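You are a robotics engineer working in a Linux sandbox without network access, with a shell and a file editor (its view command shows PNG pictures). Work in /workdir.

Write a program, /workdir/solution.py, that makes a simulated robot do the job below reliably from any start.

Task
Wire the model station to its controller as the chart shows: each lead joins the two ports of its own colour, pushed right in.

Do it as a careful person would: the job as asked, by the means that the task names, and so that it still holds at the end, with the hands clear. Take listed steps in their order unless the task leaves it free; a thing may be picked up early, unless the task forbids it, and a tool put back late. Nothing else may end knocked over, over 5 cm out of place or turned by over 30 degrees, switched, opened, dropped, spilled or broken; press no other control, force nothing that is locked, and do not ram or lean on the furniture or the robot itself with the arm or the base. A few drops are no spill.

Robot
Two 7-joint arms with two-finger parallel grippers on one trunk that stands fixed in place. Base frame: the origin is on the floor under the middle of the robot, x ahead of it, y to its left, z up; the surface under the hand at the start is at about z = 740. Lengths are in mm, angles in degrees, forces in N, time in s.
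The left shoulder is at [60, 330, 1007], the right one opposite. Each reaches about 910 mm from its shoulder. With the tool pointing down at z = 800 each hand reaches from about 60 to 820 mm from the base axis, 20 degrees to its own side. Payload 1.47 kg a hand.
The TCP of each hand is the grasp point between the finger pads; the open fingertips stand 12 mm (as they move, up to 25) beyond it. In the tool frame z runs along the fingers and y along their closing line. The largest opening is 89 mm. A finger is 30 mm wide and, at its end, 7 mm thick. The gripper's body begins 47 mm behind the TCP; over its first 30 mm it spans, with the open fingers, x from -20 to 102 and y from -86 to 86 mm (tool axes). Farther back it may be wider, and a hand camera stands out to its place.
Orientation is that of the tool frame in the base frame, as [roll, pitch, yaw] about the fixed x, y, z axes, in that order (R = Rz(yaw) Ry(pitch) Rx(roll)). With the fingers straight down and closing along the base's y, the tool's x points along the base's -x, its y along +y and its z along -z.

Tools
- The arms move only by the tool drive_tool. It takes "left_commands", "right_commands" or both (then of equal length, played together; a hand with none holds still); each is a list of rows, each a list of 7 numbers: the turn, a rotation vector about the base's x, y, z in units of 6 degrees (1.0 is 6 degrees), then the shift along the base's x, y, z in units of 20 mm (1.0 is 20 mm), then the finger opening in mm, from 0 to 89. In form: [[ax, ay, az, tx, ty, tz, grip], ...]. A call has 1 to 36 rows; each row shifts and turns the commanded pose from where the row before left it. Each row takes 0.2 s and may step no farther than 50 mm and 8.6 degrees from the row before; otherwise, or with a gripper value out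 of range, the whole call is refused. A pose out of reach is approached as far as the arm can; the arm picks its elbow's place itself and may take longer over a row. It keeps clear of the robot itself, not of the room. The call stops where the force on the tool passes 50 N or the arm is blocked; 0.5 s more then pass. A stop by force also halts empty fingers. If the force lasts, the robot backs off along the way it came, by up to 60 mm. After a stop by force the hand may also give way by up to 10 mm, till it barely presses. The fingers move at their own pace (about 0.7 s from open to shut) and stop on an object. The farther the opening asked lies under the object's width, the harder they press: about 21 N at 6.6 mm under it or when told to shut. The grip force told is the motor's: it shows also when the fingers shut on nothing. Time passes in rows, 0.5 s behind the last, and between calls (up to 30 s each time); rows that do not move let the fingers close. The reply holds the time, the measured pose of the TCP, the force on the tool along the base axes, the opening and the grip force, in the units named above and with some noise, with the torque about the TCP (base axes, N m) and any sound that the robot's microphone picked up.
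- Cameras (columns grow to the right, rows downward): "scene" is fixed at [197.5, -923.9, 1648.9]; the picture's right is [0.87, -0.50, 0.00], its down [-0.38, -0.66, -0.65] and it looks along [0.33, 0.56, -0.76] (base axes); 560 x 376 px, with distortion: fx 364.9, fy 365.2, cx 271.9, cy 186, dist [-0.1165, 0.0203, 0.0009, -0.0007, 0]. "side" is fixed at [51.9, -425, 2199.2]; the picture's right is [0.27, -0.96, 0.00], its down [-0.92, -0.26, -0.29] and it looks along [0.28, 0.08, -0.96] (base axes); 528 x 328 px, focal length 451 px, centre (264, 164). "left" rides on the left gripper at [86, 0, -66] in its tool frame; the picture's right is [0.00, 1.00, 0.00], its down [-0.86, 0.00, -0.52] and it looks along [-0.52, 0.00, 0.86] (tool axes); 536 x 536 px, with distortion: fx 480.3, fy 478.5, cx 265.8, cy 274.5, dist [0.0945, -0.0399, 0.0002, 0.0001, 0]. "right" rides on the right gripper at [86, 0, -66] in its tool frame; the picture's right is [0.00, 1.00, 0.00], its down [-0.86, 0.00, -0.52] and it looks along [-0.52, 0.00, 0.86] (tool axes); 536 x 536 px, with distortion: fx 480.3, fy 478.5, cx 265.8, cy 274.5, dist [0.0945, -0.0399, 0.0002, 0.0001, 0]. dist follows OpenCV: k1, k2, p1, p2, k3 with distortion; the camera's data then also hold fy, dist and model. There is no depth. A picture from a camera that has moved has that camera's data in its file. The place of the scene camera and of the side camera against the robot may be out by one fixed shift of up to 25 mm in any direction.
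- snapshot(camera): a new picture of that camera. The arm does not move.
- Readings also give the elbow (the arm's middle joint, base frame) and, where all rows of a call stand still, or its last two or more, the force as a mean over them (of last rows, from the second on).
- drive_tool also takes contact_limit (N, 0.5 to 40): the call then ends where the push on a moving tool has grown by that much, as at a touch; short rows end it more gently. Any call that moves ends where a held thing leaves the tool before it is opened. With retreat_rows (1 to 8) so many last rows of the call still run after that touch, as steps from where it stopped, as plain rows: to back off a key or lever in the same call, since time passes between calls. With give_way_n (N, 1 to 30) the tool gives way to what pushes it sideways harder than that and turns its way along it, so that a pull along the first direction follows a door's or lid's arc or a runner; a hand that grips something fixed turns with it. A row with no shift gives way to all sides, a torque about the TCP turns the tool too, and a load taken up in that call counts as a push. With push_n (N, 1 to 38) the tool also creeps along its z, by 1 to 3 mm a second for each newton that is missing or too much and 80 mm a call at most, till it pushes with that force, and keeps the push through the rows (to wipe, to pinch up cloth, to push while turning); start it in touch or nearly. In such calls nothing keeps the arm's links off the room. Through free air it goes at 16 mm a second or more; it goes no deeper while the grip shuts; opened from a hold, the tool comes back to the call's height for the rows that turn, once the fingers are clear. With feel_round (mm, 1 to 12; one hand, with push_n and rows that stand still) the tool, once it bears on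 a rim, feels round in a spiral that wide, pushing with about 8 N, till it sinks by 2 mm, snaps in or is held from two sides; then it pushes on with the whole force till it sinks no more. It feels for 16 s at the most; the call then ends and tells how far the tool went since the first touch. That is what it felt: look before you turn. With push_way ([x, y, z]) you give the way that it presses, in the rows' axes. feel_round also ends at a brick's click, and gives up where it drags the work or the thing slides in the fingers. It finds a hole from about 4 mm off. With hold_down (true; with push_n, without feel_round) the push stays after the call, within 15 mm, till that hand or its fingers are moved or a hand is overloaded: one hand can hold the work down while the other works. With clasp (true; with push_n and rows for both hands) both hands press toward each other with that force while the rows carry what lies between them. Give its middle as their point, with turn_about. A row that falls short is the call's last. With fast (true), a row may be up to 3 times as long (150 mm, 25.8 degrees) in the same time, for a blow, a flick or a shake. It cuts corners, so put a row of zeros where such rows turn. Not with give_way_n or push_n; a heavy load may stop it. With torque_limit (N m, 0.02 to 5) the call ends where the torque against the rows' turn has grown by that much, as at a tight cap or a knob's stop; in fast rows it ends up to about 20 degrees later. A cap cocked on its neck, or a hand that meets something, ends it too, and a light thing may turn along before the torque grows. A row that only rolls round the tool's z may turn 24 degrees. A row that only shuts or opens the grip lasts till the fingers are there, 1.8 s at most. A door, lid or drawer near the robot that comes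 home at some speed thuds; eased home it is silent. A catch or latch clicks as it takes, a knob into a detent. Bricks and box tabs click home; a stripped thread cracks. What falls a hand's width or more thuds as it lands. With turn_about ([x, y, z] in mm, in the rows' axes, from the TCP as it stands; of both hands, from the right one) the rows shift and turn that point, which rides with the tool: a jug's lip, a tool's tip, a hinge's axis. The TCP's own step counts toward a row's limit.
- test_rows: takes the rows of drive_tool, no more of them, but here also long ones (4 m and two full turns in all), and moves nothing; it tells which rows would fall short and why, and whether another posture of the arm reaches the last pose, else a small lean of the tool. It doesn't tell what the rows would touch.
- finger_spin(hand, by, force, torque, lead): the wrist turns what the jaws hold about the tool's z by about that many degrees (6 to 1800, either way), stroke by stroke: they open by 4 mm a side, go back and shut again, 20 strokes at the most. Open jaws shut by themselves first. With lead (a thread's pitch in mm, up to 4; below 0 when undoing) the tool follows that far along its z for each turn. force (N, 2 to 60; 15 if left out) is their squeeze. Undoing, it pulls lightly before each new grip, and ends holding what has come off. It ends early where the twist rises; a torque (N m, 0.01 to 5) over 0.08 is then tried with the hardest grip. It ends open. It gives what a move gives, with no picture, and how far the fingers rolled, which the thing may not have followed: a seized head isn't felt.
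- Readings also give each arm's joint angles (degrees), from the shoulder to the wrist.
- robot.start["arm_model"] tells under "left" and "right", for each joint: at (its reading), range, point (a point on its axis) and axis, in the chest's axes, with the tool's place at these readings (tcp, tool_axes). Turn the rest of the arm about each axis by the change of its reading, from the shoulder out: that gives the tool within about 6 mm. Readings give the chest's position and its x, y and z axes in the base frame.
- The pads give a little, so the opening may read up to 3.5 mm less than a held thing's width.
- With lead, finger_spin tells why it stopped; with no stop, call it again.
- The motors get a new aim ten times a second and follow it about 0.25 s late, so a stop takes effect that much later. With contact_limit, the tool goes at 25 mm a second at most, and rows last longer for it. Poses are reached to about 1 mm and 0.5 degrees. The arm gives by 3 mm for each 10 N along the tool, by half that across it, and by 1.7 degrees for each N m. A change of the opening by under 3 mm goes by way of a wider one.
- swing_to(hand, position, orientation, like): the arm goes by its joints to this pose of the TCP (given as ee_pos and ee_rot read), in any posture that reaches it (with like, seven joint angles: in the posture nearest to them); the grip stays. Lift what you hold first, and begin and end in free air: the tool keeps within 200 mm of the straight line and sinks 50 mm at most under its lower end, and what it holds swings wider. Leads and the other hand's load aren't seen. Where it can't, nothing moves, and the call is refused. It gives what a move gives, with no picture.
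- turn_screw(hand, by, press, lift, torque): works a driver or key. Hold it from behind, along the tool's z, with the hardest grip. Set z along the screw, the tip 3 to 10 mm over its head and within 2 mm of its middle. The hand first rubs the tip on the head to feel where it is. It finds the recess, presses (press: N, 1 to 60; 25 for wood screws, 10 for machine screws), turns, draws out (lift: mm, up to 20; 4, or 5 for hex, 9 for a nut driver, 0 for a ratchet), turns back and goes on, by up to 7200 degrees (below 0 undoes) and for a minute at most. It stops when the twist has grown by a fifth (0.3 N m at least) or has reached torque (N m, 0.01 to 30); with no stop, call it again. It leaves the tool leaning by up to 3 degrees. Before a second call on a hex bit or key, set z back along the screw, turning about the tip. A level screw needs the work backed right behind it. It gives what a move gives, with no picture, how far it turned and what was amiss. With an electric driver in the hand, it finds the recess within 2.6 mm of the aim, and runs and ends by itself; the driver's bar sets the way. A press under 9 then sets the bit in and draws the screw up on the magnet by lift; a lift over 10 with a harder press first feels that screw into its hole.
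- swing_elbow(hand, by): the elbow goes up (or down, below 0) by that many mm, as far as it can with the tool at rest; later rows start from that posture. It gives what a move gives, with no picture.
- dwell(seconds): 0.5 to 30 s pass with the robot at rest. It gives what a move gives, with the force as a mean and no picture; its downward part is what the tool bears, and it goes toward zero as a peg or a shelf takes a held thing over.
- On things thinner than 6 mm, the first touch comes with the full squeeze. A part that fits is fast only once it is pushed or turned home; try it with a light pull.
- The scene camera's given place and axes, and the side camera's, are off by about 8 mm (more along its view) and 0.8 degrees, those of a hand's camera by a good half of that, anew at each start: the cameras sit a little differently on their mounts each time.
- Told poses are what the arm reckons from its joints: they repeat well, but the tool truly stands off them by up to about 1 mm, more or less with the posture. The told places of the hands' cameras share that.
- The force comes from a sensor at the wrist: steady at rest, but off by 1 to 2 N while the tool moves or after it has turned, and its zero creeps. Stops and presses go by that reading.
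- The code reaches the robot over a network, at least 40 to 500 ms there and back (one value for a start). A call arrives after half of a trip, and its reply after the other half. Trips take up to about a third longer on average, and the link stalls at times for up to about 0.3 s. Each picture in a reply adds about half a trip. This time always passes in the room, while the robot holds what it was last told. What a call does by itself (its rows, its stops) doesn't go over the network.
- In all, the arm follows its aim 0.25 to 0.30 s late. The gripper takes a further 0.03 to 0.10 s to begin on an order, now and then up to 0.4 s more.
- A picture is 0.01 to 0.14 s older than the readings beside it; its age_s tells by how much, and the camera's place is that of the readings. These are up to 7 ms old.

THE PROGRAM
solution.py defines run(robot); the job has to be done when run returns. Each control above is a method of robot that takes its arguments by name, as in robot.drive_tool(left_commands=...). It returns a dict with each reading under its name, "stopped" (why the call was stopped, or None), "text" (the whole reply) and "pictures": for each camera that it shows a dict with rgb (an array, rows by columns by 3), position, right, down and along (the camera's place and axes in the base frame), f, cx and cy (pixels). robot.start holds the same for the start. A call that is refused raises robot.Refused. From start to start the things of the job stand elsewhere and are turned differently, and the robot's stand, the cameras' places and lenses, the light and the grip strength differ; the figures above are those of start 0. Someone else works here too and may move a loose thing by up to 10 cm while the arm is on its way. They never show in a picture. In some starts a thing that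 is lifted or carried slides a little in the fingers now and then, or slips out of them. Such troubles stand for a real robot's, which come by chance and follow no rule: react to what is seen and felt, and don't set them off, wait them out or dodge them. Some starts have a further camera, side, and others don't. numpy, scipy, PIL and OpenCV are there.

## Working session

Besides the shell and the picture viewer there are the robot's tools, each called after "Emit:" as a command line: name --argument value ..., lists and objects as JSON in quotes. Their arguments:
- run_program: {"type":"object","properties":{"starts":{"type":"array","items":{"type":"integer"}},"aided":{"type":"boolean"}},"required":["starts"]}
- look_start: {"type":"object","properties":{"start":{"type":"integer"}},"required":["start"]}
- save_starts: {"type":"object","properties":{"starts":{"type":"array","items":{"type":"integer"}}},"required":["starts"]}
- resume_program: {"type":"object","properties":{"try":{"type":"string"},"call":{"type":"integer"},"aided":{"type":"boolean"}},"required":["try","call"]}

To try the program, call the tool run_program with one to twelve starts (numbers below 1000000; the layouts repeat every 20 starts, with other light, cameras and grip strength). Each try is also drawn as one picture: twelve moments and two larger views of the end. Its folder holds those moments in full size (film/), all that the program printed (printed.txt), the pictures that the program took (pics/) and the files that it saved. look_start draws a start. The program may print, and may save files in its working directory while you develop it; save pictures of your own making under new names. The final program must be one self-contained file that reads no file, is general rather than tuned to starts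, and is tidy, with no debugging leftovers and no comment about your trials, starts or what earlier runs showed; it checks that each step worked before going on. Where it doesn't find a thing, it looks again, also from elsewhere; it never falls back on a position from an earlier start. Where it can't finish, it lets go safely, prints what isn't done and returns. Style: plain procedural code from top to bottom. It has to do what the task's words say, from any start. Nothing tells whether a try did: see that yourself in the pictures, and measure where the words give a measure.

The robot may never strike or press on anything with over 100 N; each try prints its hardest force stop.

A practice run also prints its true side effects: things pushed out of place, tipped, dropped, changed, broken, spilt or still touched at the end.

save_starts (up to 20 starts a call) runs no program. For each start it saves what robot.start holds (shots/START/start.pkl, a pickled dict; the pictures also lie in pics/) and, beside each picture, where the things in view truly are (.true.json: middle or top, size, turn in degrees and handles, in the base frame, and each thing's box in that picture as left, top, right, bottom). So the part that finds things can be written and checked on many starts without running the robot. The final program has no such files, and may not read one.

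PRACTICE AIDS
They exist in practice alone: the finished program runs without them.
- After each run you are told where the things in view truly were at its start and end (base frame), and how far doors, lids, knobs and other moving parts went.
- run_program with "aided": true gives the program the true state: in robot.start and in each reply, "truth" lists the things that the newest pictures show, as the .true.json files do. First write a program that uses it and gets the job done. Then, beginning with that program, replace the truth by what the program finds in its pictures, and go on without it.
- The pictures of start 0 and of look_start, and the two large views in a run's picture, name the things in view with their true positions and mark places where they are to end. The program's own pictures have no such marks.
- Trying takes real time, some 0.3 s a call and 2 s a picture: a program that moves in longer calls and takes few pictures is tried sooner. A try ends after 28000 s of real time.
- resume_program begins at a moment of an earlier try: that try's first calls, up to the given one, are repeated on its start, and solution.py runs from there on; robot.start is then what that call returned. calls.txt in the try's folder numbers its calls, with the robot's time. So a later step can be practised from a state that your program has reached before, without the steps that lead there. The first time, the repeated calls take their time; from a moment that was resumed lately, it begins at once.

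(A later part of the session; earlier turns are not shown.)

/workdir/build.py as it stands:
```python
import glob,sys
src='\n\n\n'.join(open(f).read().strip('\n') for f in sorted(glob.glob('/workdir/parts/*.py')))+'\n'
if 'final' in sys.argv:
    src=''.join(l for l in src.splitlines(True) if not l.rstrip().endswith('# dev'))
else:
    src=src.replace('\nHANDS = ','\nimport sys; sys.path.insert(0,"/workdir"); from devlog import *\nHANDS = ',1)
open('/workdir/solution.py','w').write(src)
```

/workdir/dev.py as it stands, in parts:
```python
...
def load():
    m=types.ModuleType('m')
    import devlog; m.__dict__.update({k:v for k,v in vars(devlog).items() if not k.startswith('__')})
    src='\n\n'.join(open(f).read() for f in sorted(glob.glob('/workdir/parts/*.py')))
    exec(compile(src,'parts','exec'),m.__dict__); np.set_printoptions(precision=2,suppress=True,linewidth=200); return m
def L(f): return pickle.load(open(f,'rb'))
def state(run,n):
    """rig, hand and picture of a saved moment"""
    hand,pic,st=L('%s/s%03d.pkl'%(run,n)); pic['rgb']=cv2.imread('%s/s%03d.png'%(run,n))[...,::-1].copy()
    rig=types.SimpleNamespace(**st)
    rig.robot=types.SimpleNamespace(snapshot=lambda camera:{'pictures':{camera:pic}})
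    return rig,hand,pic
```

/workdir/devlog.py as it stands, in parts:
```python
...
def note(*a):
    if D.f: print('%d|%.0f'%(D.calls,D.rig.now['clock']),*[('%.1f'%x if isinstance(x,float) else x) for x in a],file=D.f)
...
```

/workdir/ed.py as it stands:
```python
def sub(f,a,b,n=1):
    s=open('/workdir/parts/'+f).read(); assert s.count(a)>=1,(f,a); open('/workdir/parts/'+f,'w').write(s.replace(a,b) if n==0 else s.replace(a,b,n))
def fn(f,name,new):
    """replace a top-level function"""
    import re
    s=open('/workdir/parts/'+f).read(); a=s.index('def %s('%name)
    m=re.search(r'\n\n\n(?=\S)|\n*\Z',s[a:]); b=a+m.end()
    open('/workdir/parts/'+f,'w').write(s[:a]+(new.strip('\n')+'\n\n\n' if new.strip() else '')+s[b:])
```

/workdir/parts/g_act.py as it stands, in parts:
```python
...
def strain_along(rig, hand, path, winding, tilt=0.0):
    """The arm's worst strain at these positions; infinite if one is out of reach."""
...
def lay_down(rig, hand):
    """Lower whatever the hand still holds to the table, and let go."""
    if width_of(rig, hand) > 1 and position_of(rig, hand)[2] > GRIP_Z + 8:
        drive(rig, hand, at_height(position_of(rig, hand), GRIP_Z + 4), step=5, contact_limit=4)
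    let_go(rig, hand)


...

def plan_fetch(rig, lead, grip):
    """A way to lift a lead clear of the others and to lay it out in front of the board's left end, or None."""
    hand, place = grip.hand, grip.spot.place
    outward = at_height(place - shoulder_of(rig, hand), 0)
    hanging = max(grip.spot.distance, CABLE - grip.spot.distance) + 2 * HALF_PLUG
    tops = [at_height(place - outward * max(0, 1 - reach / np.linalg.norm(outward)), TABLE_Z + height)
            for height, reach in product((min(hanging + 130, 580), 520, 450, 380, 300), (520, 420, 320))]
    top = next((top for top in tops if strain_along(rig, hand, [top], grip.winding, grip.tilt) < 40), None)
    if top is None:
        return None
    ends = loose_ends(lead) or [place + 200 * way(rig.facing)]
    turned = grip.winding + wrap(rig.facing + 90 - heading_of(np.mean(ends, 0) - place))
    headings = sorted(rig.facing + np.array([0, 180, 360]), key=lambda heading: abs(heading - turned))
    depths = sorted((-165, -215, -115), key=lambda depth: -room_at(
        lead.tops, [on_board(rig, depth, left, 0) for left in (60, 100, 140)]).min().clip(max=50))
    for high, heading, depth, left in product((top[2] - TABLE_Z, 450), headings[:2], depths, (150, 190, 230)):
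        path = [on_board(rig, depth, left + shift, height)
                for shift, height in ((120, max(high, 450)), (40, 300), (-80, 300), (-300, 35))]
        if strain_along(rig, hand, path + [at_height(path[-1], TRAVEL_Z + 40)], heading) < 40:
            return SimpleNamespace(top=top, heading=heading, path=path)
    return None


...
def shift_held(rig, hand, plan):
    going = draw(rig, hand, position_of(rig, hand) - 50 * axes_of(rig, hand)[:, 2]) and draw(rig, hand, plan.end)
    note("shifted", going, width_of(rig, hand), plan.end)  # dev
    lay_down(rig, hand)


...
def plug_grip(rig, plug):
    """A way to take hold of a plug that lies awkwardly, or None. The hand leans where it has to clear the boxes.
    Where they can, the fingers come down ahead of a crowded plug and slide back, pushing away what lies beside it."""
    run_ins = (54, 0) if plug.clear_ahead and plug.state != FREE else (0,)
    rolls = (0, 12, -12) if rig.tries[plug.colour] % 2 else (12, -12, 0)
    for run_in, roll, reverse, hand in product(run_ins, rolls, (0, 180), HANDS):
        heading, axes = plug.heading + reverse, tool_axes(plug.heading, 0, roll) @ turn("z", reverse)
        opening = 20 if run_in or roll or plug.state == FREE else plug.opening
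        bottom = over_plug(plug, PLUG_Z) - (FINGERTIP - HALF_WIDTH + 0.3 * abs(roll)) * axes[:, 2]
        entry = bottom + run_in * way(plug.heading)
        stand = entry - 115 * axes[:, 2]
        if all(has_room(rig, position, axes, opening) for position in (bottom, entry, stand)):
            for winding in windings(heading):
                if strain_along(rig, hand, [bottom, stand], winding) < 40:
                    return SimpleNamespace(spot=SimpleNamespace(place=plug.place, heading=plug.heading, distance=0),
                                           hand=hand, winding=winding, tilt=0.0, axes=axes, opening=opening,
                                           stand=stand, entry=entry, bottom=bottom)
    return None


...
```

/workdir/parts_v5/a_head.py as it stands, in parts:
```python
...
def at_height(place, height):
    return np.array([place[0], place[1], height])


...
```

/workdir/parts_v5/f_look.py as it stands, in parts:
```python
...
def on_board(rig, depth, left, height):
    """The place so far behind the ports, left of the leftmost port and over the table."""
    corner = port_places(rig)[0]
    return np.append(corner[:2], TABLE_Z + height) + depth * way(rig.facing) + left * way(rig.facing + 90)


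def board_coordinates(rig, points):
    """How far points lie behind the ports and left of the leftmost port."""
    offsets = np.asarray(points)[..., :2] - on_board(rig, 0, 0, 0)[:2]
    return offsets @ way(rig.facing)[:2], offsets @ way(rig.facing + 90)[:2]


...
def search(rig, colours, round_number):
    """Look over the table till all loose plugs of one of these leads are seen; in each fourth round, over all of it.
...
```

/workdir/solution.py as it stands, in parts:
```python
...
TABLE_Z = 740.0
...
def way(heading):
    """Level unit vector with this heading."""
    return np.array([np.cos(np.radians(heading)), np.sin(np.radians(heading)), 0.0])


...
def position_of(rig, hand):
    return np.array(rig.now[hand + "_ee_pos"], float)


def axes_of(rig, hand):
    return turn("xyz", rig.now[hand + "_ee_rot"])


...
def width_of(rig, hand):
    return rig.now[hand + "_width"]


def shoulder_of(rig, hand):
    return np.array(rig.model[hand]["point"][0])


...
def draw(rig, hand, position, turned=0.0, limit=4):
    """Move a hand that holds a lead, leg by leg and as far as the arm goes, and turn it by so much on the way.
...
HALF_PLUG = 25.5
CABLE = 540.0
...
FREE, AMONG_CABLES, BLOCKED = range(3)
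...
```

View /workdir/v/m.png

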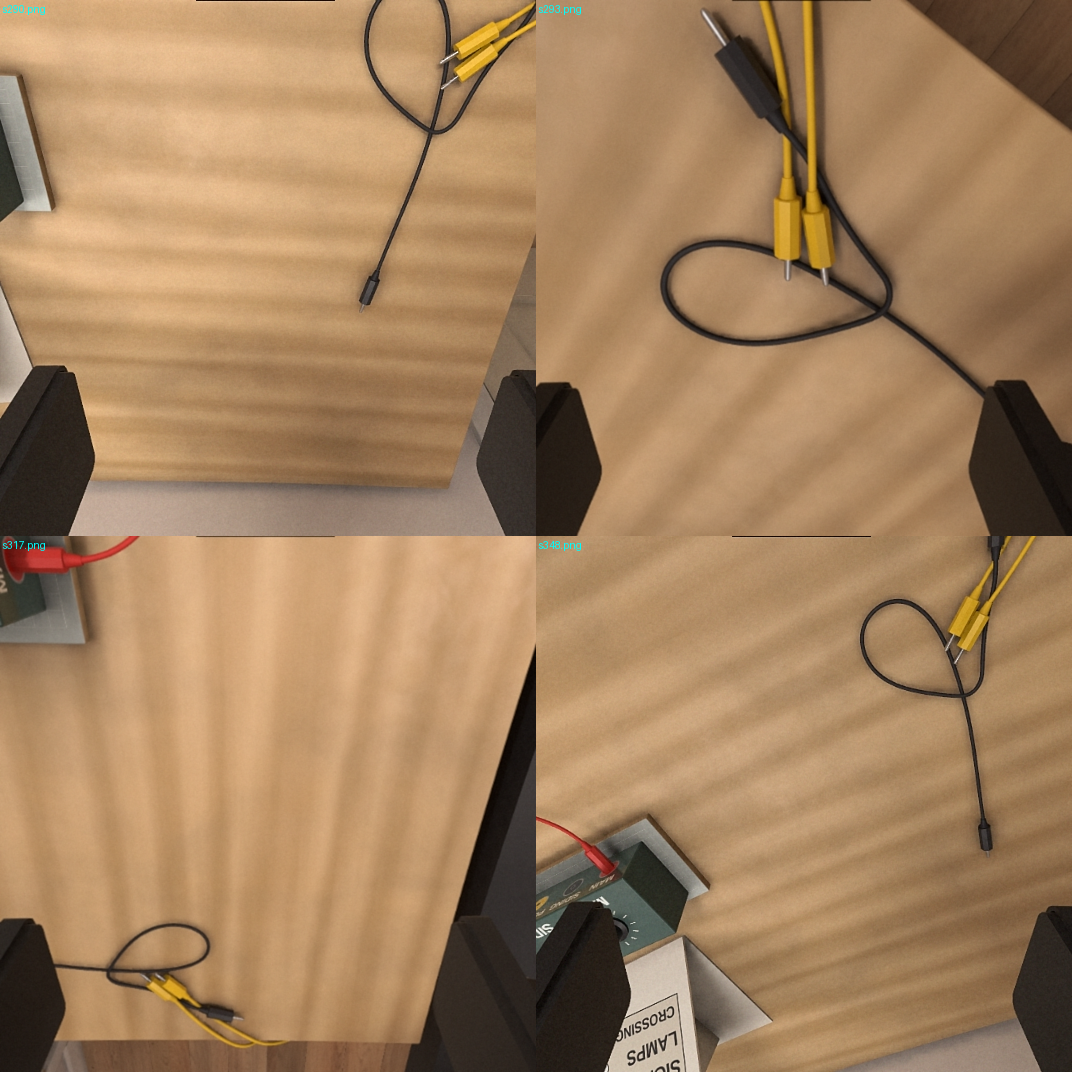

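```bash
cd /workdir && export OPENBLAS_NUM_THREADS=1 && cat dev.py && grep -n "^CABLE\|^HALF_PLUG" parts/*.py && cat > t_o.py <<'E'
import sys,glob,re,pickle,numpy as np,dev
m=dev.load()
from types import SimpleNamespace as NS
seen=set()
for run in sorted(glob.glob('runs/0[12][0-9]_start*'),reverse=True):
    try: L=open(run+'/log.txt').read()
    except OSError: continue
    lay=int(run.split('start')[1])%20
    if lay in seen and lay!=8: continue
    ps=sorted(glob.glob(run+'/s*.pkl'))
    if not ps: continue
    seen.add(lay)
    rig,h,p=dev.state(run,int(ps[-1][-7:-4]))
    for l in L.split('\n'):
        g=re.search(r"take (\w+).*?place=array\(\[(.*?)\]\).*?distance=([\d.]+).*?hand='(\w+)', winding=([-\d.]+), tilt=([-\d.]+).*?top=array\(\[(.*?)\]\)",l.replace('np.float64(','').replace('), tilt',', tilt'))
        if not g: continue
        place=np.array([float(x) for x in g[2].split(',')]); hand=g[4]; w=float(g[5]); t=float(g[6]); old=np.array([float(x) for x in g[7].split(',')]); d=float(g[3])
        hanging=max(d,m.CABLE-d)+2*m.HALF_PLUG
        out=[]
        for left in (290,330):
            inward=m.on_board(rig,-165,left,0)-place
            tops=[m.at_height(place+s*inward,740+hh) for hh,s in m.product((min(hanging+130,580),550,520,450,380,300),(0,1/3,2/3,1))]
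            top=next((x for x in tops if m.strain_along(rig,hand,[x],w,t)<40),None)
            out.append(None if top is None else (*np.round(m.board_coordinates(rig,top)).astype(int).tolist(),int(top[2]-740)))
        print(lay,g[1],hand,int(t),'place',np.round(m.board_coordinates(rig,place)),'hang',int(hanging),'old',np.round(m.board_coordinates(rig,old)),int(old[2]-740),'new',out)
E
python3 t_o.py
```

```text
import glob,pickle,numpy as np,cv2
import types
def load():
    m=types.ModuleType('m')
    import devlog; m.__dict__.update({k:v for k,v in vars(devlog).items() if not k.startswith('__')})
    src='\n\n'.join(open(f).read() for f in sorted(glob.glob('/workdir/parts/*.py')))
    exec(compile(src,'parts','exec'),m.__dict__); np.set_printoptions(precision=2,suppress=True,linewidth=200); return m
def L(f): return pickle.load(open(f,'rb'))
def state(run,n):
    """rig, hand and picture of a saved moment"""
    hand,pic,st=L('%s/s%03d.pkl'%(run,n)); pic['rgb']=cv2.imread('%s/s%03d.png'%(run,n))[...,::-1].copy()
    rig=types.SimpleNamespace(**st)
    rig.robot=types.SimpleNamespace(snapshot=lambda camera:{'pictures':{camera:pic}})
    return rig,hand,pic
parts/e_leads.py:5:HALF_PLUG = 25.5
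parts/e_leads.py:6:CABLE = 540.0
8 black left 0 place [-27. 250.] hang 329 old [-27. 250.] 459 new [(-27, 250, 459), (-27, 250, 459)]
8 green left 0 place [-47. 235.] hang 421 old [-111.  288.] 551 new [(-126, 272, 551), (-126, 298, 551)]
8 yellow left 0 place [-109.  225.] hang 423 old [-140.  256.] 553 new [(-128, 247, 553), (-128, 260, 553)]
1 yellow left 0 place [-30. 205.] hang 338 old [-30. 205.] 468 new [(-30, 205, 468), (-30, 205, 468)]
1 green left 0 place [126. 100.] hang 335 old [ 35. 132.] 465 new [(29, 163, 465), (29, 177, 465)]
1 black left 0 place [ 55. 378.] hang 388 old [-40. 364.] 518 new [(-18, 349, 518), (-18, 362, 518)]
19 green left 0 place [109. 242.] hang 334 old [ 55. 242.] 464 new [(18, 258, 464), (18, 271, 464)]
19 yellow left 0 place [ 92. 179.] hang 336 old [ 52. 184.] 466 new [(6, 216, 466), (6, 229, 466)]
19 black left 0 place [ 75. 428.] hang 383 old [-67. 379.] 513 new [(-5, 382, 513), (-5, 395, 513)]
15 black left 0 place [ -5. 390.] hang 337 old [ -5. 390.] 467 new [(-5, 390, 467), (-5, 390, 467)]
15 green left 0 place [107. 267.] hang 337 old [ 42. 281.] 467 new [(16, 275, 467), (16, 288, 467)]
15 yellow left 0 place [ 9. 77.] hang 362 old [-115.  158.] 492 new [(-49, 148, 492), (-49, 161, 492)]
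15 yellow left 0 place [-231. -131.] hang 321 old [-251.  -85.] 451 new [(-231, -131, 380), (-231, -131, 380)]
10 yellow left 0 place [ 85. 164.] hang 334 old [  3. 216.] 464 new [(2, 206, 464), (2, 220, 464)]
10 green left 0 place [ -8. 236.] hang 337 old [ -8. 236.] 467 new [(-8, 236, 467), (-8, 236, 467)]
10 black left 0 place [191. 472.] hang 339 old [ 83. 475.] 469 new [(72, 411, 469), (72, 424, 469)]
10 black left 0 place [226. 471.] hang 374 old [-17. 479.] 504 new [None, None]
10 black left 20 place [322. 408.] hang 543 old [ 80. 435.] 580 new [(-3, 329, 580), (-3, 356, 580)]
8 green left 0 place [184. 304.] hang 461 old [-139.  435.] 580 new [(-165, 290, 580), (-165, 330, 580)]
8 black left 0 place [-78. 335.] hang 333 old [-78. 335.] 463 new [(-78, 335, 463), (-78, 335, 463)]
8 yellow left 0 place [-159.  418.] hang 476 old [-159.  418.] 580 new [(-159, 418, 580), (-159, 418, 580)]
7 yellow left 0 place [105.  86.] hang 350 old [-30. 180.] 480 new [(-75, 222, 480), (-75, 249, 480)]
7 green left 0 place [ 72. 303.] hang 369 old [-58. 346.] 499 new [(-7, 299, 499), (-7, 312, 499)]
7 black left 0 place [-38. 305.] hang 338 old [-38. 305.] 468 new [(-38, 305, 468), (-38, 305, 468)]
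4 black left 0 place [ 68. 392.] hang 336 old [ 64. 393.] 466 new [(68, 392, 466), (68, 392, 466)]
4 yellow left 0 place [-37. 133.] hang 340 old [-40. 136.] 470 new [(-37, 133, 470), (-37, 133, 470)]
4 green left 0 place [ 61. 117.] hang 348 old [-17. 168.] 478 new [(-14, 174, 478), (-14, 188, 478)]
17 black left 0 place [143. 443.] hang 445 old [-147.  405.] 575 new [(-62, 341, 575), (-62, 368, 575)]
17 yellow left 0 place [  6. 146.] hang 337 old [  6. 146.] 467 new [(6, 146, 467), (6, 146, 467)]
17 green left 0 place [ 34. 330.] hang 337 old [ 34. 330.] 468 new [(34, 330, 467), (34, 330, 467)]
13 yellow left 0 place [46. 98.] hang 336 old [ 12. 118.] 466 new [(-24, 162, 466), (-24, 175, 466)]
13 green left 0 place [136. 326.] hang 336 old [ 82. 331.] 467 new [(36, 314, 466), (36, 327, 466)]
13 black left 0 place [216. 434.] hang 481 old [-117.  408.] 580 new [(-38, 338, 580), (-38, 365, 580)]
8 green left 0 place [176. 305.] hang 462 old [-138.  433.] 580 new [(-165, 290, 580), (-165, 330, 580)]
8 black left 0 place [-14. 229.] hang 336 old [-23. 236.] 466 new [(-14, 229, 466), (-14, 229, 466)]
8 yellow left 0 place [-238.  283.] hang 348 old [-238.  283.] 478 new [(-238, 283, 478), (-238, 283, 478)]
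8 black left 0 place [-23. 245.] hang 329 old [-23. 245.] 459 new [(-23, 245, 459), (-23, 245, 459)]
8 yellow left 0 place [-11. 365.] hang 400 old [-11. 365.] 530 new [(-11, 365, 530), (-11, 365, 530)]
8 green left 0 place [-56. 341.] hang 480 old [-155.  397.] 580 new [(-129, 307, 580), (-129, 334, 580)]
8 green left 0 place [176. 304.] hang 461 old [-139.  433.] 580 new [(-165, 290, 580), (-165, 330, 580)]
8 black left 0 place [ 75. 374.] hang 476 old [-134.  448.] 580 new [(-165, 290, 580), (-165, 330, 580)]
8 yellow left 0 place [-205.  425.] hang 509 old [-205.  425.] 580 new [(-205, 425, 580), (-205, 425, 580)]
8 black left 0 place [-131.  217.] hang 340 old [-144.  224.] 470 new [(-131, 217, 470), (-131, 217, 470)]
8 yellow left 0 place [-219.  253.] hang 384 old [-219.  253.] 514 new [(-219, 253, 514), (-219, 253, 514)]
8 black left 0 place [-21. 245.] hang 321 old [-21. 245.] 451 new [(-21, 245, 451), (-21, 245, 451)]
8 yellow left 0 place [-211.  409.] hang 400 old [-211.  409.] 530 new [(-211, 409, 530), (-211, 409, 530)]
8 green left 0 place [-279.   78.] hang 352 old [-279.   78.] 482 new [(-279, 78, 482), (-279, 78, 482)]
2 black left 0 place [112. 273.] hang 333 old [103. 273.] 463 new [(112, 273, 463), (112, 273, 463)]
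2 green left 0 place [166. 121.] hang 321 old [ 82. 146.] 451 new [(56, 178, 451), (56, 191, 451)]
2 yellow left 0 place [ 59. 192.] hang 340 old [ 59. 192.] 470 new [(59, 192, 470), (59, 192, 470)]
16 black left 0 place [-14. 350.] hang 338 old [-14. 350.] 468 new [(-14, 350, 468), (-14, 350, 468)]
16 green left 0 place [ 48. 155.] hang 356 old [ 33. 161.] 486 new [(-23, 200, 486), (-23, 213, 486)]
16 yellow left 0 place [-12.  83.] hang 367 old [-12.  83.] 497 new [(-12, 83, 497), (-12, 83, 497)]
8 black left 0 place [-23. 243.] hang 324 old [-23. 243.] 454 new [(-23, 243, 454), (-23, 243, 454)]
8 yellow left 0 place [ -6. 383.] hang 388 old [ -6. 383.] 518 new [(-6, 383, 518), (-6, 383, 518)]
8 green left 0 place [-56. 339.] hang 487 old [-157.  395.] 580 new [(-129, 306, 580), (-129, 333, 580)]
14 black left 0 place [-37. 326.] hang 338 old [-37. 326.] 468 new [(-37, 326, 468), (-37, 326, 468)]
14 yellow left 0 place [ -6. 130.] hang 338 old [ -6. 130.] 468 new [(-6, 130, 468), (-6, 130, 468)]
14 green left 0 place [-43.  95.] hang 338 old [-43.  95.] 469 new [(-43, 95, 468), (-43, 95, 468)]
12 black left 0 place [214.  55.] hang 334 old [214.  55.] 464 new [(214, 55, 464), (214, 55, 464)]
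12 green left 0 place [270.  -5.] hang 332 old [208.  27.] 462 new [(125, 93, 462), (125, 107, 462)]
12 yellow left 20 place [ 359. -159.] hang 797 old [173. -32.] 580 new [(184, -10, 580), (184, 4, 580)]
11 black left 0 place [-15. 262.] hang 321 old [-15. 262.] 451 new [(-15, 262, 451), (-15, 262, 451)]
11 black left 0 place [ 24. 267.] hang 358 old [ 21. 268.] 489 new [(24, 267, 488), (24, 267, 488)]
11 yellow left 0 place [ 48. 291.] hang 336 old [ 29. 296.] 466 new [(48, 291, 466), (48, 291, 466)]
```

```bash
cd /workdir && cat parts/e_leads.py
```

```text
# ---------------------------------------------------------------- leads

PLUG_Z = TABLE_Z + 6
BODY = (-17.5, 11.5)      # ends of a plug's body along its pin's way, from the plug's middle
HALF_PLUG = 25.5
CABLE = 540.0
HALF_WIDTH = 6.0
GRIP = 9.0                # the TCP's place behind the middle of a held plug
FINGER = 7.0
FREE, AMONG_CABLES, BLOCKED = range(3)
TINTS = {"table": (0, 0), "plain": (-0.15, -0.24), "red": (0.6, -0.15), "yellow": (0, 0.75),
         "green": (-0.75, 0.2), "blue": (-0.42, -0.62)}     # log red/green and log green/blue against the table's


def tint_of(image):
    return image[..., :2] - image[..., 1:]


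def grown(mask, radius):
    """A mask widened by so many pixels."""
    return cv2.distanceTransform(np.uint8(~mask), cv2.DIST_L2, 5) <= radius


def local_mean(values, mask, radius):
    blurred = [cv2.blur(cv2.blur(np.float32(layer), (radius, radius)), (radius, radius))
               for layer in (np.where(mask, values, 0), mask)]
    return blurred[0] / np.maximum(blurred[1], 1e-4)


def top_picture(view, blinds=()):
    """The view laid out at the height of lying plugs, one pixel to the millimetre, and the place of its first pixel.
    Each blind is a set of points whose hull is left out."""
    image = log_colour(view.rgb)
    height, width = image.shape[:2]
    image[int(0.9 * height):] = np.nan
    for points in blinds:
        hull = cv2.convexHull(np.int32(project(view, points)))
        image[cv2.fillConvexPoly(np.zeros((height, width), np.uint8), hull, 1) > 0] = np.nan
    level = np.array([0, 0, PLUG_Z])
    corners = np.array([meet(view, (u, v), level, UP)[:2] for u in (0, width) for v in (0, 0.9 * height)])
    origin, end = np.floor(corners.min(0)) - 35, corners.max(0) + 35
    y, x = np.mgrid[origin[1]:end[1], origin[0]:end[0]]
    return sample(image, project(view, np.stack([x, y, np.full_like(x, PLUG_Z)], -1)), np.nan), origin


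def read_table(image, origin, table_tint):
    """Which places of a top picture are table, and which show each colour of lead."""
    seen = ~np.isnan(image[..., 0])
    tint = cv2.GaussianBlur(np.nan_to_num(tint_of(image) - table_tint), (0, 0), 0.7)
    light = np.nan_to_num(image.mean(2))
    redder, yellower = cv2.GaussianBlur(tint, (0, 0), 1.5).transpose(2, 0, 1)
    bare = seen & (np.abs(redder - 0.4 * yellower) < 0.06) & (np.abs(yellower) < 0.11)
    bare = grown(~grown(~bare, 4), 4)
    table = seen & ~grown(~grown(bare, 30), 30)
    light -= local_mean(light, bare, 41)
    tint -= np.stack([local_mean(layer, bare, 41) for layer in tint.transpose(2, 0, 1)], -1)
    nearest = np.argmin([((tint - known) ** 2).sum(2) for known in TINTS.values()], axis=0)
    masks = {name: table & (nearest == index) for index, name in enumerate(TINTS)}
    coloured = masks["red"] | masks["yellow"] | masks["green"] | masks["blue"]
    greyer = -3 * (tint @ [0.53, 0.85])
    white = (light > -0.15) & (greyer + light > 0.6)
    furrow = cv2.morphologyEx(light, cv2.MORPH_BLACKHAT, np.ones((11, 11), np.uint8)) > 0.3
    black = (light < -0.15) & (greyer - light > np.where(furrow & ~grown(white, 3), 0.55, 0.9))
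    broad = grown(~grown(~(seen & ~table), 8), 16)
    plain = table & ~grown(coloured, 2.5) & ~broad
    masks["white"], masks["black"] = plain & white, plain & black
    masks = {name: masks[name] for name in COLOURS}
    return SimpleNamespace(origin=origin, seen=seen, table=table, masks=masks,
                           taken=np.any(list(masks.values()), 0) | ~table)


def block(origin, axes, *spans):
    """Points all over the surface of a box that spans so far along three axes."""
    grid = np.stack(np.meshgrid(*[np.linspace(*span, 6) for span in spans]), -1).reshape(-1, 3)
    return origin + grid @ np.array(axes).T


def finger_blinds(position, axes, opening):
    """Points round each finger."""
    pad, tip = opening / 2 - 2.5, np.interp(opening, [30, OPEN], [27, 14])
    return [np.vstack([block(position, axes, (-17, 17), (side * pad, side * (pad + 12)), (-30, tip)),
                       block(position, axes, (-17, 17), (side * pad, side * (pad + 38)), (-40, tip - 20))])
            for side in (-1, 1)]


def plug_pattern():
    """Points around a plug that points along x, with weights that favour its colour on it and not beside it."""
    along, across = [axis.ravel() for axis in np.mgrid[-45:34:1.5, -10.5:11:1.5]]
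    taper = np.interp(along, [-HALF_PLUG - 1, -HALF_PLUG, BODY[0] - 0.1, BODY[0]], [2, 2.5, 4, HALF_WIDTH])
    body = (np.abs(across) < taper) & (along > -HALF_PLUG) & (along < BODY[1] + 1)
    cable = (np.abs(across) < 2) & (along <= -HALF_PLUG)
    ahead = (along > BODY[1] + 2.5) & ((np.abs(across) > 2.5) | (along > HALF_PLUG + 2))
    beside = ((np.abs(across) > taper + 1.5) & (along > -HALF_PLUG - 6)) | ahead
    weights = 0.8 * body / body.sum() + 0.2 * cable / cable.sum() - 1.0 * beside / beside.sum()
    return np.stack([along, across], 1)[weights != 0], weights[weights != 0]


def placed(points, middles, headings):
    """Points given along and across a heading, for each middle and each heading."""
    cos, sin = np.cos(np.radians(headings))[:, None], np.sin(np.radians(headings))[:, None]
    turned = np.stack([cos * points[:, 0] - sin * points[:, 1], sin * points[:, 0] + cos * points[:, 1]], -1)
    return np.asarray(middles)[:, None, None] + turned


def find_plugs(top, colour):
    """The plugs of a colour that lie on the table, the clearest first."""
    mask = top.masks[colour].copy()
    points, weights = plug_pattern()
    plugs, tried = [], np.zeros_like(mask)
    for _ in range(6):
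        depth = cv2.distanceTransform(np.uint8(mask), cv2.DIST_L2, 5)
        thickness = cv2.GaussianBlur(depth, (0, 0), 3) * (depth > 3.4) * ~tried
        if not thickness.any():
            break
        middle = np.array(np.unravel_index(thickness.argmax(), mask.shape)[::-1], float)
        heading, soft = 0.0, cv2.GaussianBlur(np.float32(mask), (0, 0), 1.0)
        for reach, step, swivel, swivel_step in ((15, 3, 180, 10), (3, 1, 9, 3), (1, 0.5, 2, 1)):
            middles = middle + np.mgrid[-reach:reach + 0.01:step, -reach:reach + 0.01:step].reshape(2, -1).T
            headings = heading + np.arange(-swivel, swivel + 0.01, swivel_step)
            scores = sample(soft, placed(points, middles, headings)) @ weights
            best = np.unravel_index(scores.argmax(), scores.shape)
            middle, heading = middles[best[0]], headings[best[1]]
        outline = footprint(top, middle + top.origin, heading, (-HALF_PLUG, BODY[1] + 3), HALF_WIDTH + 1)
        tried |= outline
        tried[np.unravel_index(thickness.argmax(), mask.shape)] = True
        if scores.max() > 0.69 and top.table[outline].mean() > 0.95:
            mask &= ~outline
            plugs.append(describe_plug(top, colour, np.append(middle + top.origin, PLUG_Z), heading, scores.max()))
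    return sorted(plugs, key=lambda plug: -plug.score)


def value_at(top, layer, points):
    """A layer of a top picture read at places on the table; zero outside the picture."""
    return sample(np.float32(layer), np.asarray(points)[None, ..., :2] - top.origin)[0]


def footprint(top, place, heading, length, half_width):
    """Mask of a rectangle that lies along a heading."""
    corners = np.array([[length[0], -half_width], [length[1], -half_width],
                        [length[1], half_width], [length[0], half_width]])
    corners = placed(corners, [place[:2] - top.origin], np.array([heading]))[0, 0]
    return cv2.fillConvexPoly(np.zeros(top.seen.shape, np.uint8), np.int32(np.round(corners)), 1) > 0


def describe_plug(top, colour, place, heading, score):
    """A plug with how it lies (free, among cables or blocked), how wide the fingers best come down round it,
    and whether the table is clear ahead of it."""
    foreign = np.any([top.masks[other] for other in COLOURS if other != colour], 0)
    others = (foreign | top.masks[colour]) & ~footprint(top, place, heading, (-60, 30), HALF_WIDTH + 3)
    in_way = {opening: others & footprint(top, place, heading, (-GRIP - 16, -GRIP + 16), opening / 2 + FINGER + 1)
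              for opening in (30, 24, 20)}
    thick = grown(~grown(~others, 4.5), 5.5)
    opening = min(in_way, key=lambda width: (in_way[width] * (1 + 9 * thick)).sum() // 12)
    covered = (foreign & footprint(top, place, heading, (BODY[0], BODY[1] - 3), 3)).sum() > 10
    state = AMONG_CABLES if in_way[opening].sum() >= 12 else FREE
    if covered or (in_way[opening] & thick).sum() > 12 or score < 0.78:
        state = BLOCKED
    clear_ahead = (others & footprint(top, place, heading, (HALF_PLUG + 4, 62), 18)).sum() < 40
    return SimpleNamespace(colour=colour, place=place, heading=wrap(heading), score=score,
                           opening=opening, state=state, clear_ahead=clear_ahead)


def trace_of(top, colour):
    """Points every few millimetres along all that shows of a lead."""
    points = np.argwhere(top.masks[colour])[:, ::-1].astype(float)
    samples = points[np.unique(points // 7, axis=0, return_index=True)[1]]
    near = cdist(samples, points) < 5
    return near @ points / near.sum(1, keepdims=True) + top.origin


def cable_spots(top, colour):
    """Places where this colour's cable lies alone, each with its heading and the opening that there is room for."""
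    points = np.argwhere(top.masks[colour])[:, ::-1]
    beside = np.mgrid[-17:18:2, -21:22:2].reshape(2, -1).T
    beside = beside[np.abs(beside[:, 1]) > 7]
    taken, spots = np.float32(top.taken), []
    for middle in trace_of(top, colour) - top.origin:
        near = points[np.linalg.norm(points - middle, axis=1) < 13]
        if len(near) < 30:
            continue
        spread, directions = np.linalg.eigh(np.cov(near.T))
        heading = heading_of(directions[:, 1])
        crowd = sample(taken, placed(beside, [middle], np.array([heading])), 1.0).ravel()
        openings = [opening for opening in (24, 14) if crowd[np.abs(beside[:, 1]) < opening / 2 + 10].sum() <= 2]
        if spread[1] > 40 and spread[0] < 5 and openings:
            spots.append(SimpleNamespace(place=np.append(middle + top.origin, PLUG_Z), heading=heading,
                                         opening=openings[0]))
    return spots


def spots_along(tops, colour, ends):
    """All spots on a cable, each with the end that is nearest along the cable, how far that is,
    and its heading turned toward that end."""
    spots = [spot for top in tops for spot in cable_spots(top, colour)]
    points = np.vstack([[place[:2] for place in [spot.place for spot in spots] + ends]]
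                       + [trace_of(top, colour) for top in tops])
    gaps = cdist(points, points) + 0.01
    distances, previous = dijkstra(gaps + 3 * np.maximum(gaps - 16, 0), return_predecessors=True,
                                   indices=len(spots) + np.arange(len(ends)))
    for index, spot in enumerate(spots):
        spot.end = int(distances[:, index].argmin())
        spot.distance, back = distances[spot.end, index], index
        while previous[spot.end, back] >= 0 and gaps[index, back] < 12:
            back = previous[spot.end, back]
        if (points[back] - points[index]) @ way(spot.heading)[:2] < 0:
            spot.heading = wrap(spot.heading + 180)
    return spots


def room_at(tops, places):
    """How far places on the table are from anything that lies on it, and from its edge."""
    return np.max([value_at(top, cv2.distanceTransform(np.uint8(~top.taken), cv2.DIST_L2, 5), places)
                   for top in tops], 0)


def breaks_in(top, colour):
    """Into how many pieces the leads that lie over this one cut it."""
    sizes = cv2.connectedComponentsWithStats(np.uint8(top.masks[colour]))[2][1:, cv2.CC_STAT_AREA]
    return int((sizes > 80).sum())
```

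```bash
cd /workdir && export OPENBLAS_NUM_THREADS=1 && cp -r parts parts_v7 && python3 - <<'E'
from ed import *
sub('g_act.py','''def plan_fetch(rig, lead, grip):
    """A way to lift a lead clear of the others and to lay it out in front of the board's left end, or None."""
    hand, place = grip.hand, grip.spot.place
    outward = at_height(place - shoulder_of(rig, hand), 0)
    hanging = max(grip.spot.distance, CABLE - grip.spot.distance) + 2 * HALF_PLUG
    tops = [at_height(place - outward * max(0, 1 - reach / np.linalg.norm(outward)), TABLE_Z + height)
            for height, reach in product((min(hanging + 130, 580), 520, 450, 380, 300), (520, 420, 320))]
    top = next((top for top in tops if strain_along(rig, hand, [top], grip.winding, grip.tilt) < 40), None)
    if top is None:
''','''def lift_point(rig, grip):
    """Where to lift a lead so that it hangs free, or None. If possible that is well inside the table's left edge,
    since another lead may come up with it and fall back."""
    hand, place = grip.hand, grip.spot.place
    outward = at_height(place - shoulder_of(rig, hand), 0)
    hanging = max(grip.spot.distance, CABLE - grip.spot.distance) + 2 * HALF_PLUG
    for height, left, reach in product((min(hanging + 130, 580), 520, 450, 380, 300), (320, np.inf), (520, 420, 320)):
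        top = at_height(place - outward * max(0, 1 - reach / np.linalg.norm(outward)), TABLE_Z + height)
        top -= max(0, board_coordinates(rig, top)[1] - left) * way(rig.facing + 90)
        if strain_along(rig, hand, [top], grip.winding, grip.tilt) < 40:
            return top
    return None


def plan_fetch(rig, lead, grip):
    """A way to lift a lead clear of the others and to lay it out in front of the board's left end, or None."""
    hand, place, top = grip.hand, grip.spot.place, lift_point(rig, grip)
    if top is None:
''')
sub('g_act.py','''    Where they can, the fingers come down ahead of a crowded plug and slide back, pushing away what lies beside it."""
    run_ins = (54, 0) if plug.clear_ahead and plug.state != FREE else (0,)
    rolls = (0, 12, -12) if rig.tries[plug.colour] % 2 else (12, -12, 0)
''','''    Where they can, the fingers come down ahead of a crowded plug and slide back, pushing away what lies beside it.
    In some later tries they open wide enough to take a blocked plug together with its neighbour."""
    run_ins = (54, 0) if plug.clear_ahead and plug.state != FREE else (0,)
    rolls = (0, 12, -12) if rig.tries[plug.colour] % 2 else (12, -12, 0)
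    widest = 50 if plug.state == BLOCKED and rig.tries[plug.colour] % 4 == 3 else plug.opening
''')
sub('g_act.py','else plug.opening\n        bottom','else widest\n        bottom')
E
sed -i 's/^        hanging=max.*/        hanging=0; top=m.lift_point(rig,NS(hand=hand,winding=w,tilt=t,spot=NS(place=place,distance=d))); print(lay,g[1],"old",np.round(m.board_coordinates(rig,old)),int(old[2]-740),"new",top is not None and (np.round(m.board_coordinates(rig,top)),int(top[2]-740))) if top is None or np.linalg.norm(top-old)>5 else None; continue/' t_o.py && python3 t_o.py; python3 build.py; grep -n "widest" solution.py
```

```text
1 black old [-40. 364.] 518 new (array([-40., 320.]), 518)
19 black old [-67. 379.] 513 new (array([-67., 320.]), 513)
15 black old [ -5. 390.] 467 new (array([ -5., 320.]), 467)
10 black old [ 83. 475.] 469 new (array([-17., 320.]), 469)
10 black old [ 80. 435.] 580 new (array([-19., 320.]), 580)
8 green old [-139.  435.] 580 new (array([-139.,  320.]), 580)
8 black old [-78. 335.] 463 new (array([-78., 320.]), 463)
8 yellow old [-159.  418.] 580 new (array([-159.,  320.]), 580)
7 green old [-58. 346.] 499 new (array([-58., 320.]), 499)
4 black old [ 64. 393.] 466 new (array([ 64., 320.]), 466)
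17 black old [-147.  405.] 575 new (array([-147.,  320.]), 575)
17 green old [ 34. 330.] 468 new (array([ 34., 320.]), 467)
13 green old [ 82. 331.] 467 new (array([ 82., 320.]), 466)
13 black old [-117.  408.] 580 new (array([-117.,  320.]), 580)
8 green old [-138.  433.] 580 new (array([-138.,  320.]), 580)
8 yellow old [-11. 365.] 530 new (array([-50., 320.]), 530)
8 green old [-155.  397.] 580 new (array([-155.,  320.]), 580)
8 green old [-139.  433.] 580 new (array([-139.,  320.]), 580)
8 black old [-134.  448.] 580 new (array([-134.,  320.]), 580)
8 yellow old [-211.  409.] 530 new (array([-211.,  320.]), 530)
16 black old [-14. 350.] 468 new (array([-14., 320.]), 468)
8 yellow old [ -6. 383.] 518 new (array([ -6., 320.]), 518)
8 green old [-157.  395.] 580 new (array([-157.,  320.]), 580)
14 black old [-37. 326.] 468 new (array([-37., 320.]), 468)
1384:    widest = 50 if plug.state == BLOCKED and rig.tries[plug.colour] % 4 == 3 else plug.opening
1387:        opening = 20 if run_in or roll or plug.state == FREE else widest
```

```bash
cd /workdir && export OPENBLAS_NUM_THREADS=1 && python3 build.py final && cat > chk.py <<'E'
import ast,re,collections,builtins
s=open('/workdir/solution.py').read(); t=ast.parse(s)
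print('lines',s.count('\n'),'long',[i+1 for i,l in enumerate(s.split('\n')) if len(l)>120])
print('dev words',re.findall(r'.*(?:\bdev\b|dev_|note\(|open\(|pickle|truth).*',s))
loads=collections.Counter(n.id for n in ast.walk(t) if isinstance(n,ast.Name) and isinstance(n.ctx,ast.Load))
top=[n.name for n in t.body if isinstance(n,ast.FunctionDef)]
for n in t.body:
    if isinstance(n,ast.Assign): top+=[x.id for g in n.targets for x in ast.walk(g) if isinstance(x,ast.Name)]
    if isinstance(n,(ast.Import,ast.ImportFrom)): top+=[(a.asname or a.name) for a in n.names]
print('unused top',[x for x in top if not loads[x]],'dups',[x for x,c in collections.Counter(top).items() if c>1])
for f in t.body:
    if isinstance(f,ast.FunctionDef):
        st={n.id for n in ast.walk(f) if isinstance(n,ast.Name) and isinstance(n.ctx,ast.Store)}|{a.arg for n in ast.walk(f) if isinstance(n,ast.arguments) for a in n.args+([n.vararg] if n.vararg else [])+([n.kwarg] if n.kwarg else [])}|{n.name for n in ast.walk(f) if isinstance(n,(ast.FunctionDef,ast.ExceptHandler)) and n is not f and n.name}
        ld={n.id for n in ast.walk(f) if isinstance(n,ast.Name) and isinstance(n.ctx,ast.Load)}
        if st-ld-{'_'}: print('unused in',f.name,st-ld-{'_'})
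        und=ld-st-set(top)-set(dir(builtins))
        if und: print('undefined in',f.name,und)
print('blank runs',len(re.findall(r'\n{4,}',s)))
E
python3 chk.py; cp solution.py final_v2.py
```

```text
lines 1435 long []
dev words []
unused top ['run'] dups []
unused in shift_held {'going'}
blank runs 0
```

```bash
cd /workdir && export OPENBLAS_NUM_THREADS=1 && python3 - <<'E'
from ed import *
fn('g_act.py','shift_held','''def shift_held(rig, hand, plan):
    """Lift what the hand holds a little, draw it along as planned while it stays slack, and lay it down."""
    if draw(rig, hand, position_of(rig, hand) - 50 * axes_of(rig, hand)[:, 2]):
        draw(rig, hand, plan.end)
    note("shifted", position_of(rig, hand), width_of(rig, hand), plan.end)  # dev
    lay_down(rig, hand)
''')
E
python3 build.py final && python3 chk.py; cp solution.py final_v2.py
```

```text
lines 1437 long []
dev words []
unused top ['run'] dups []
blank runs 0
```

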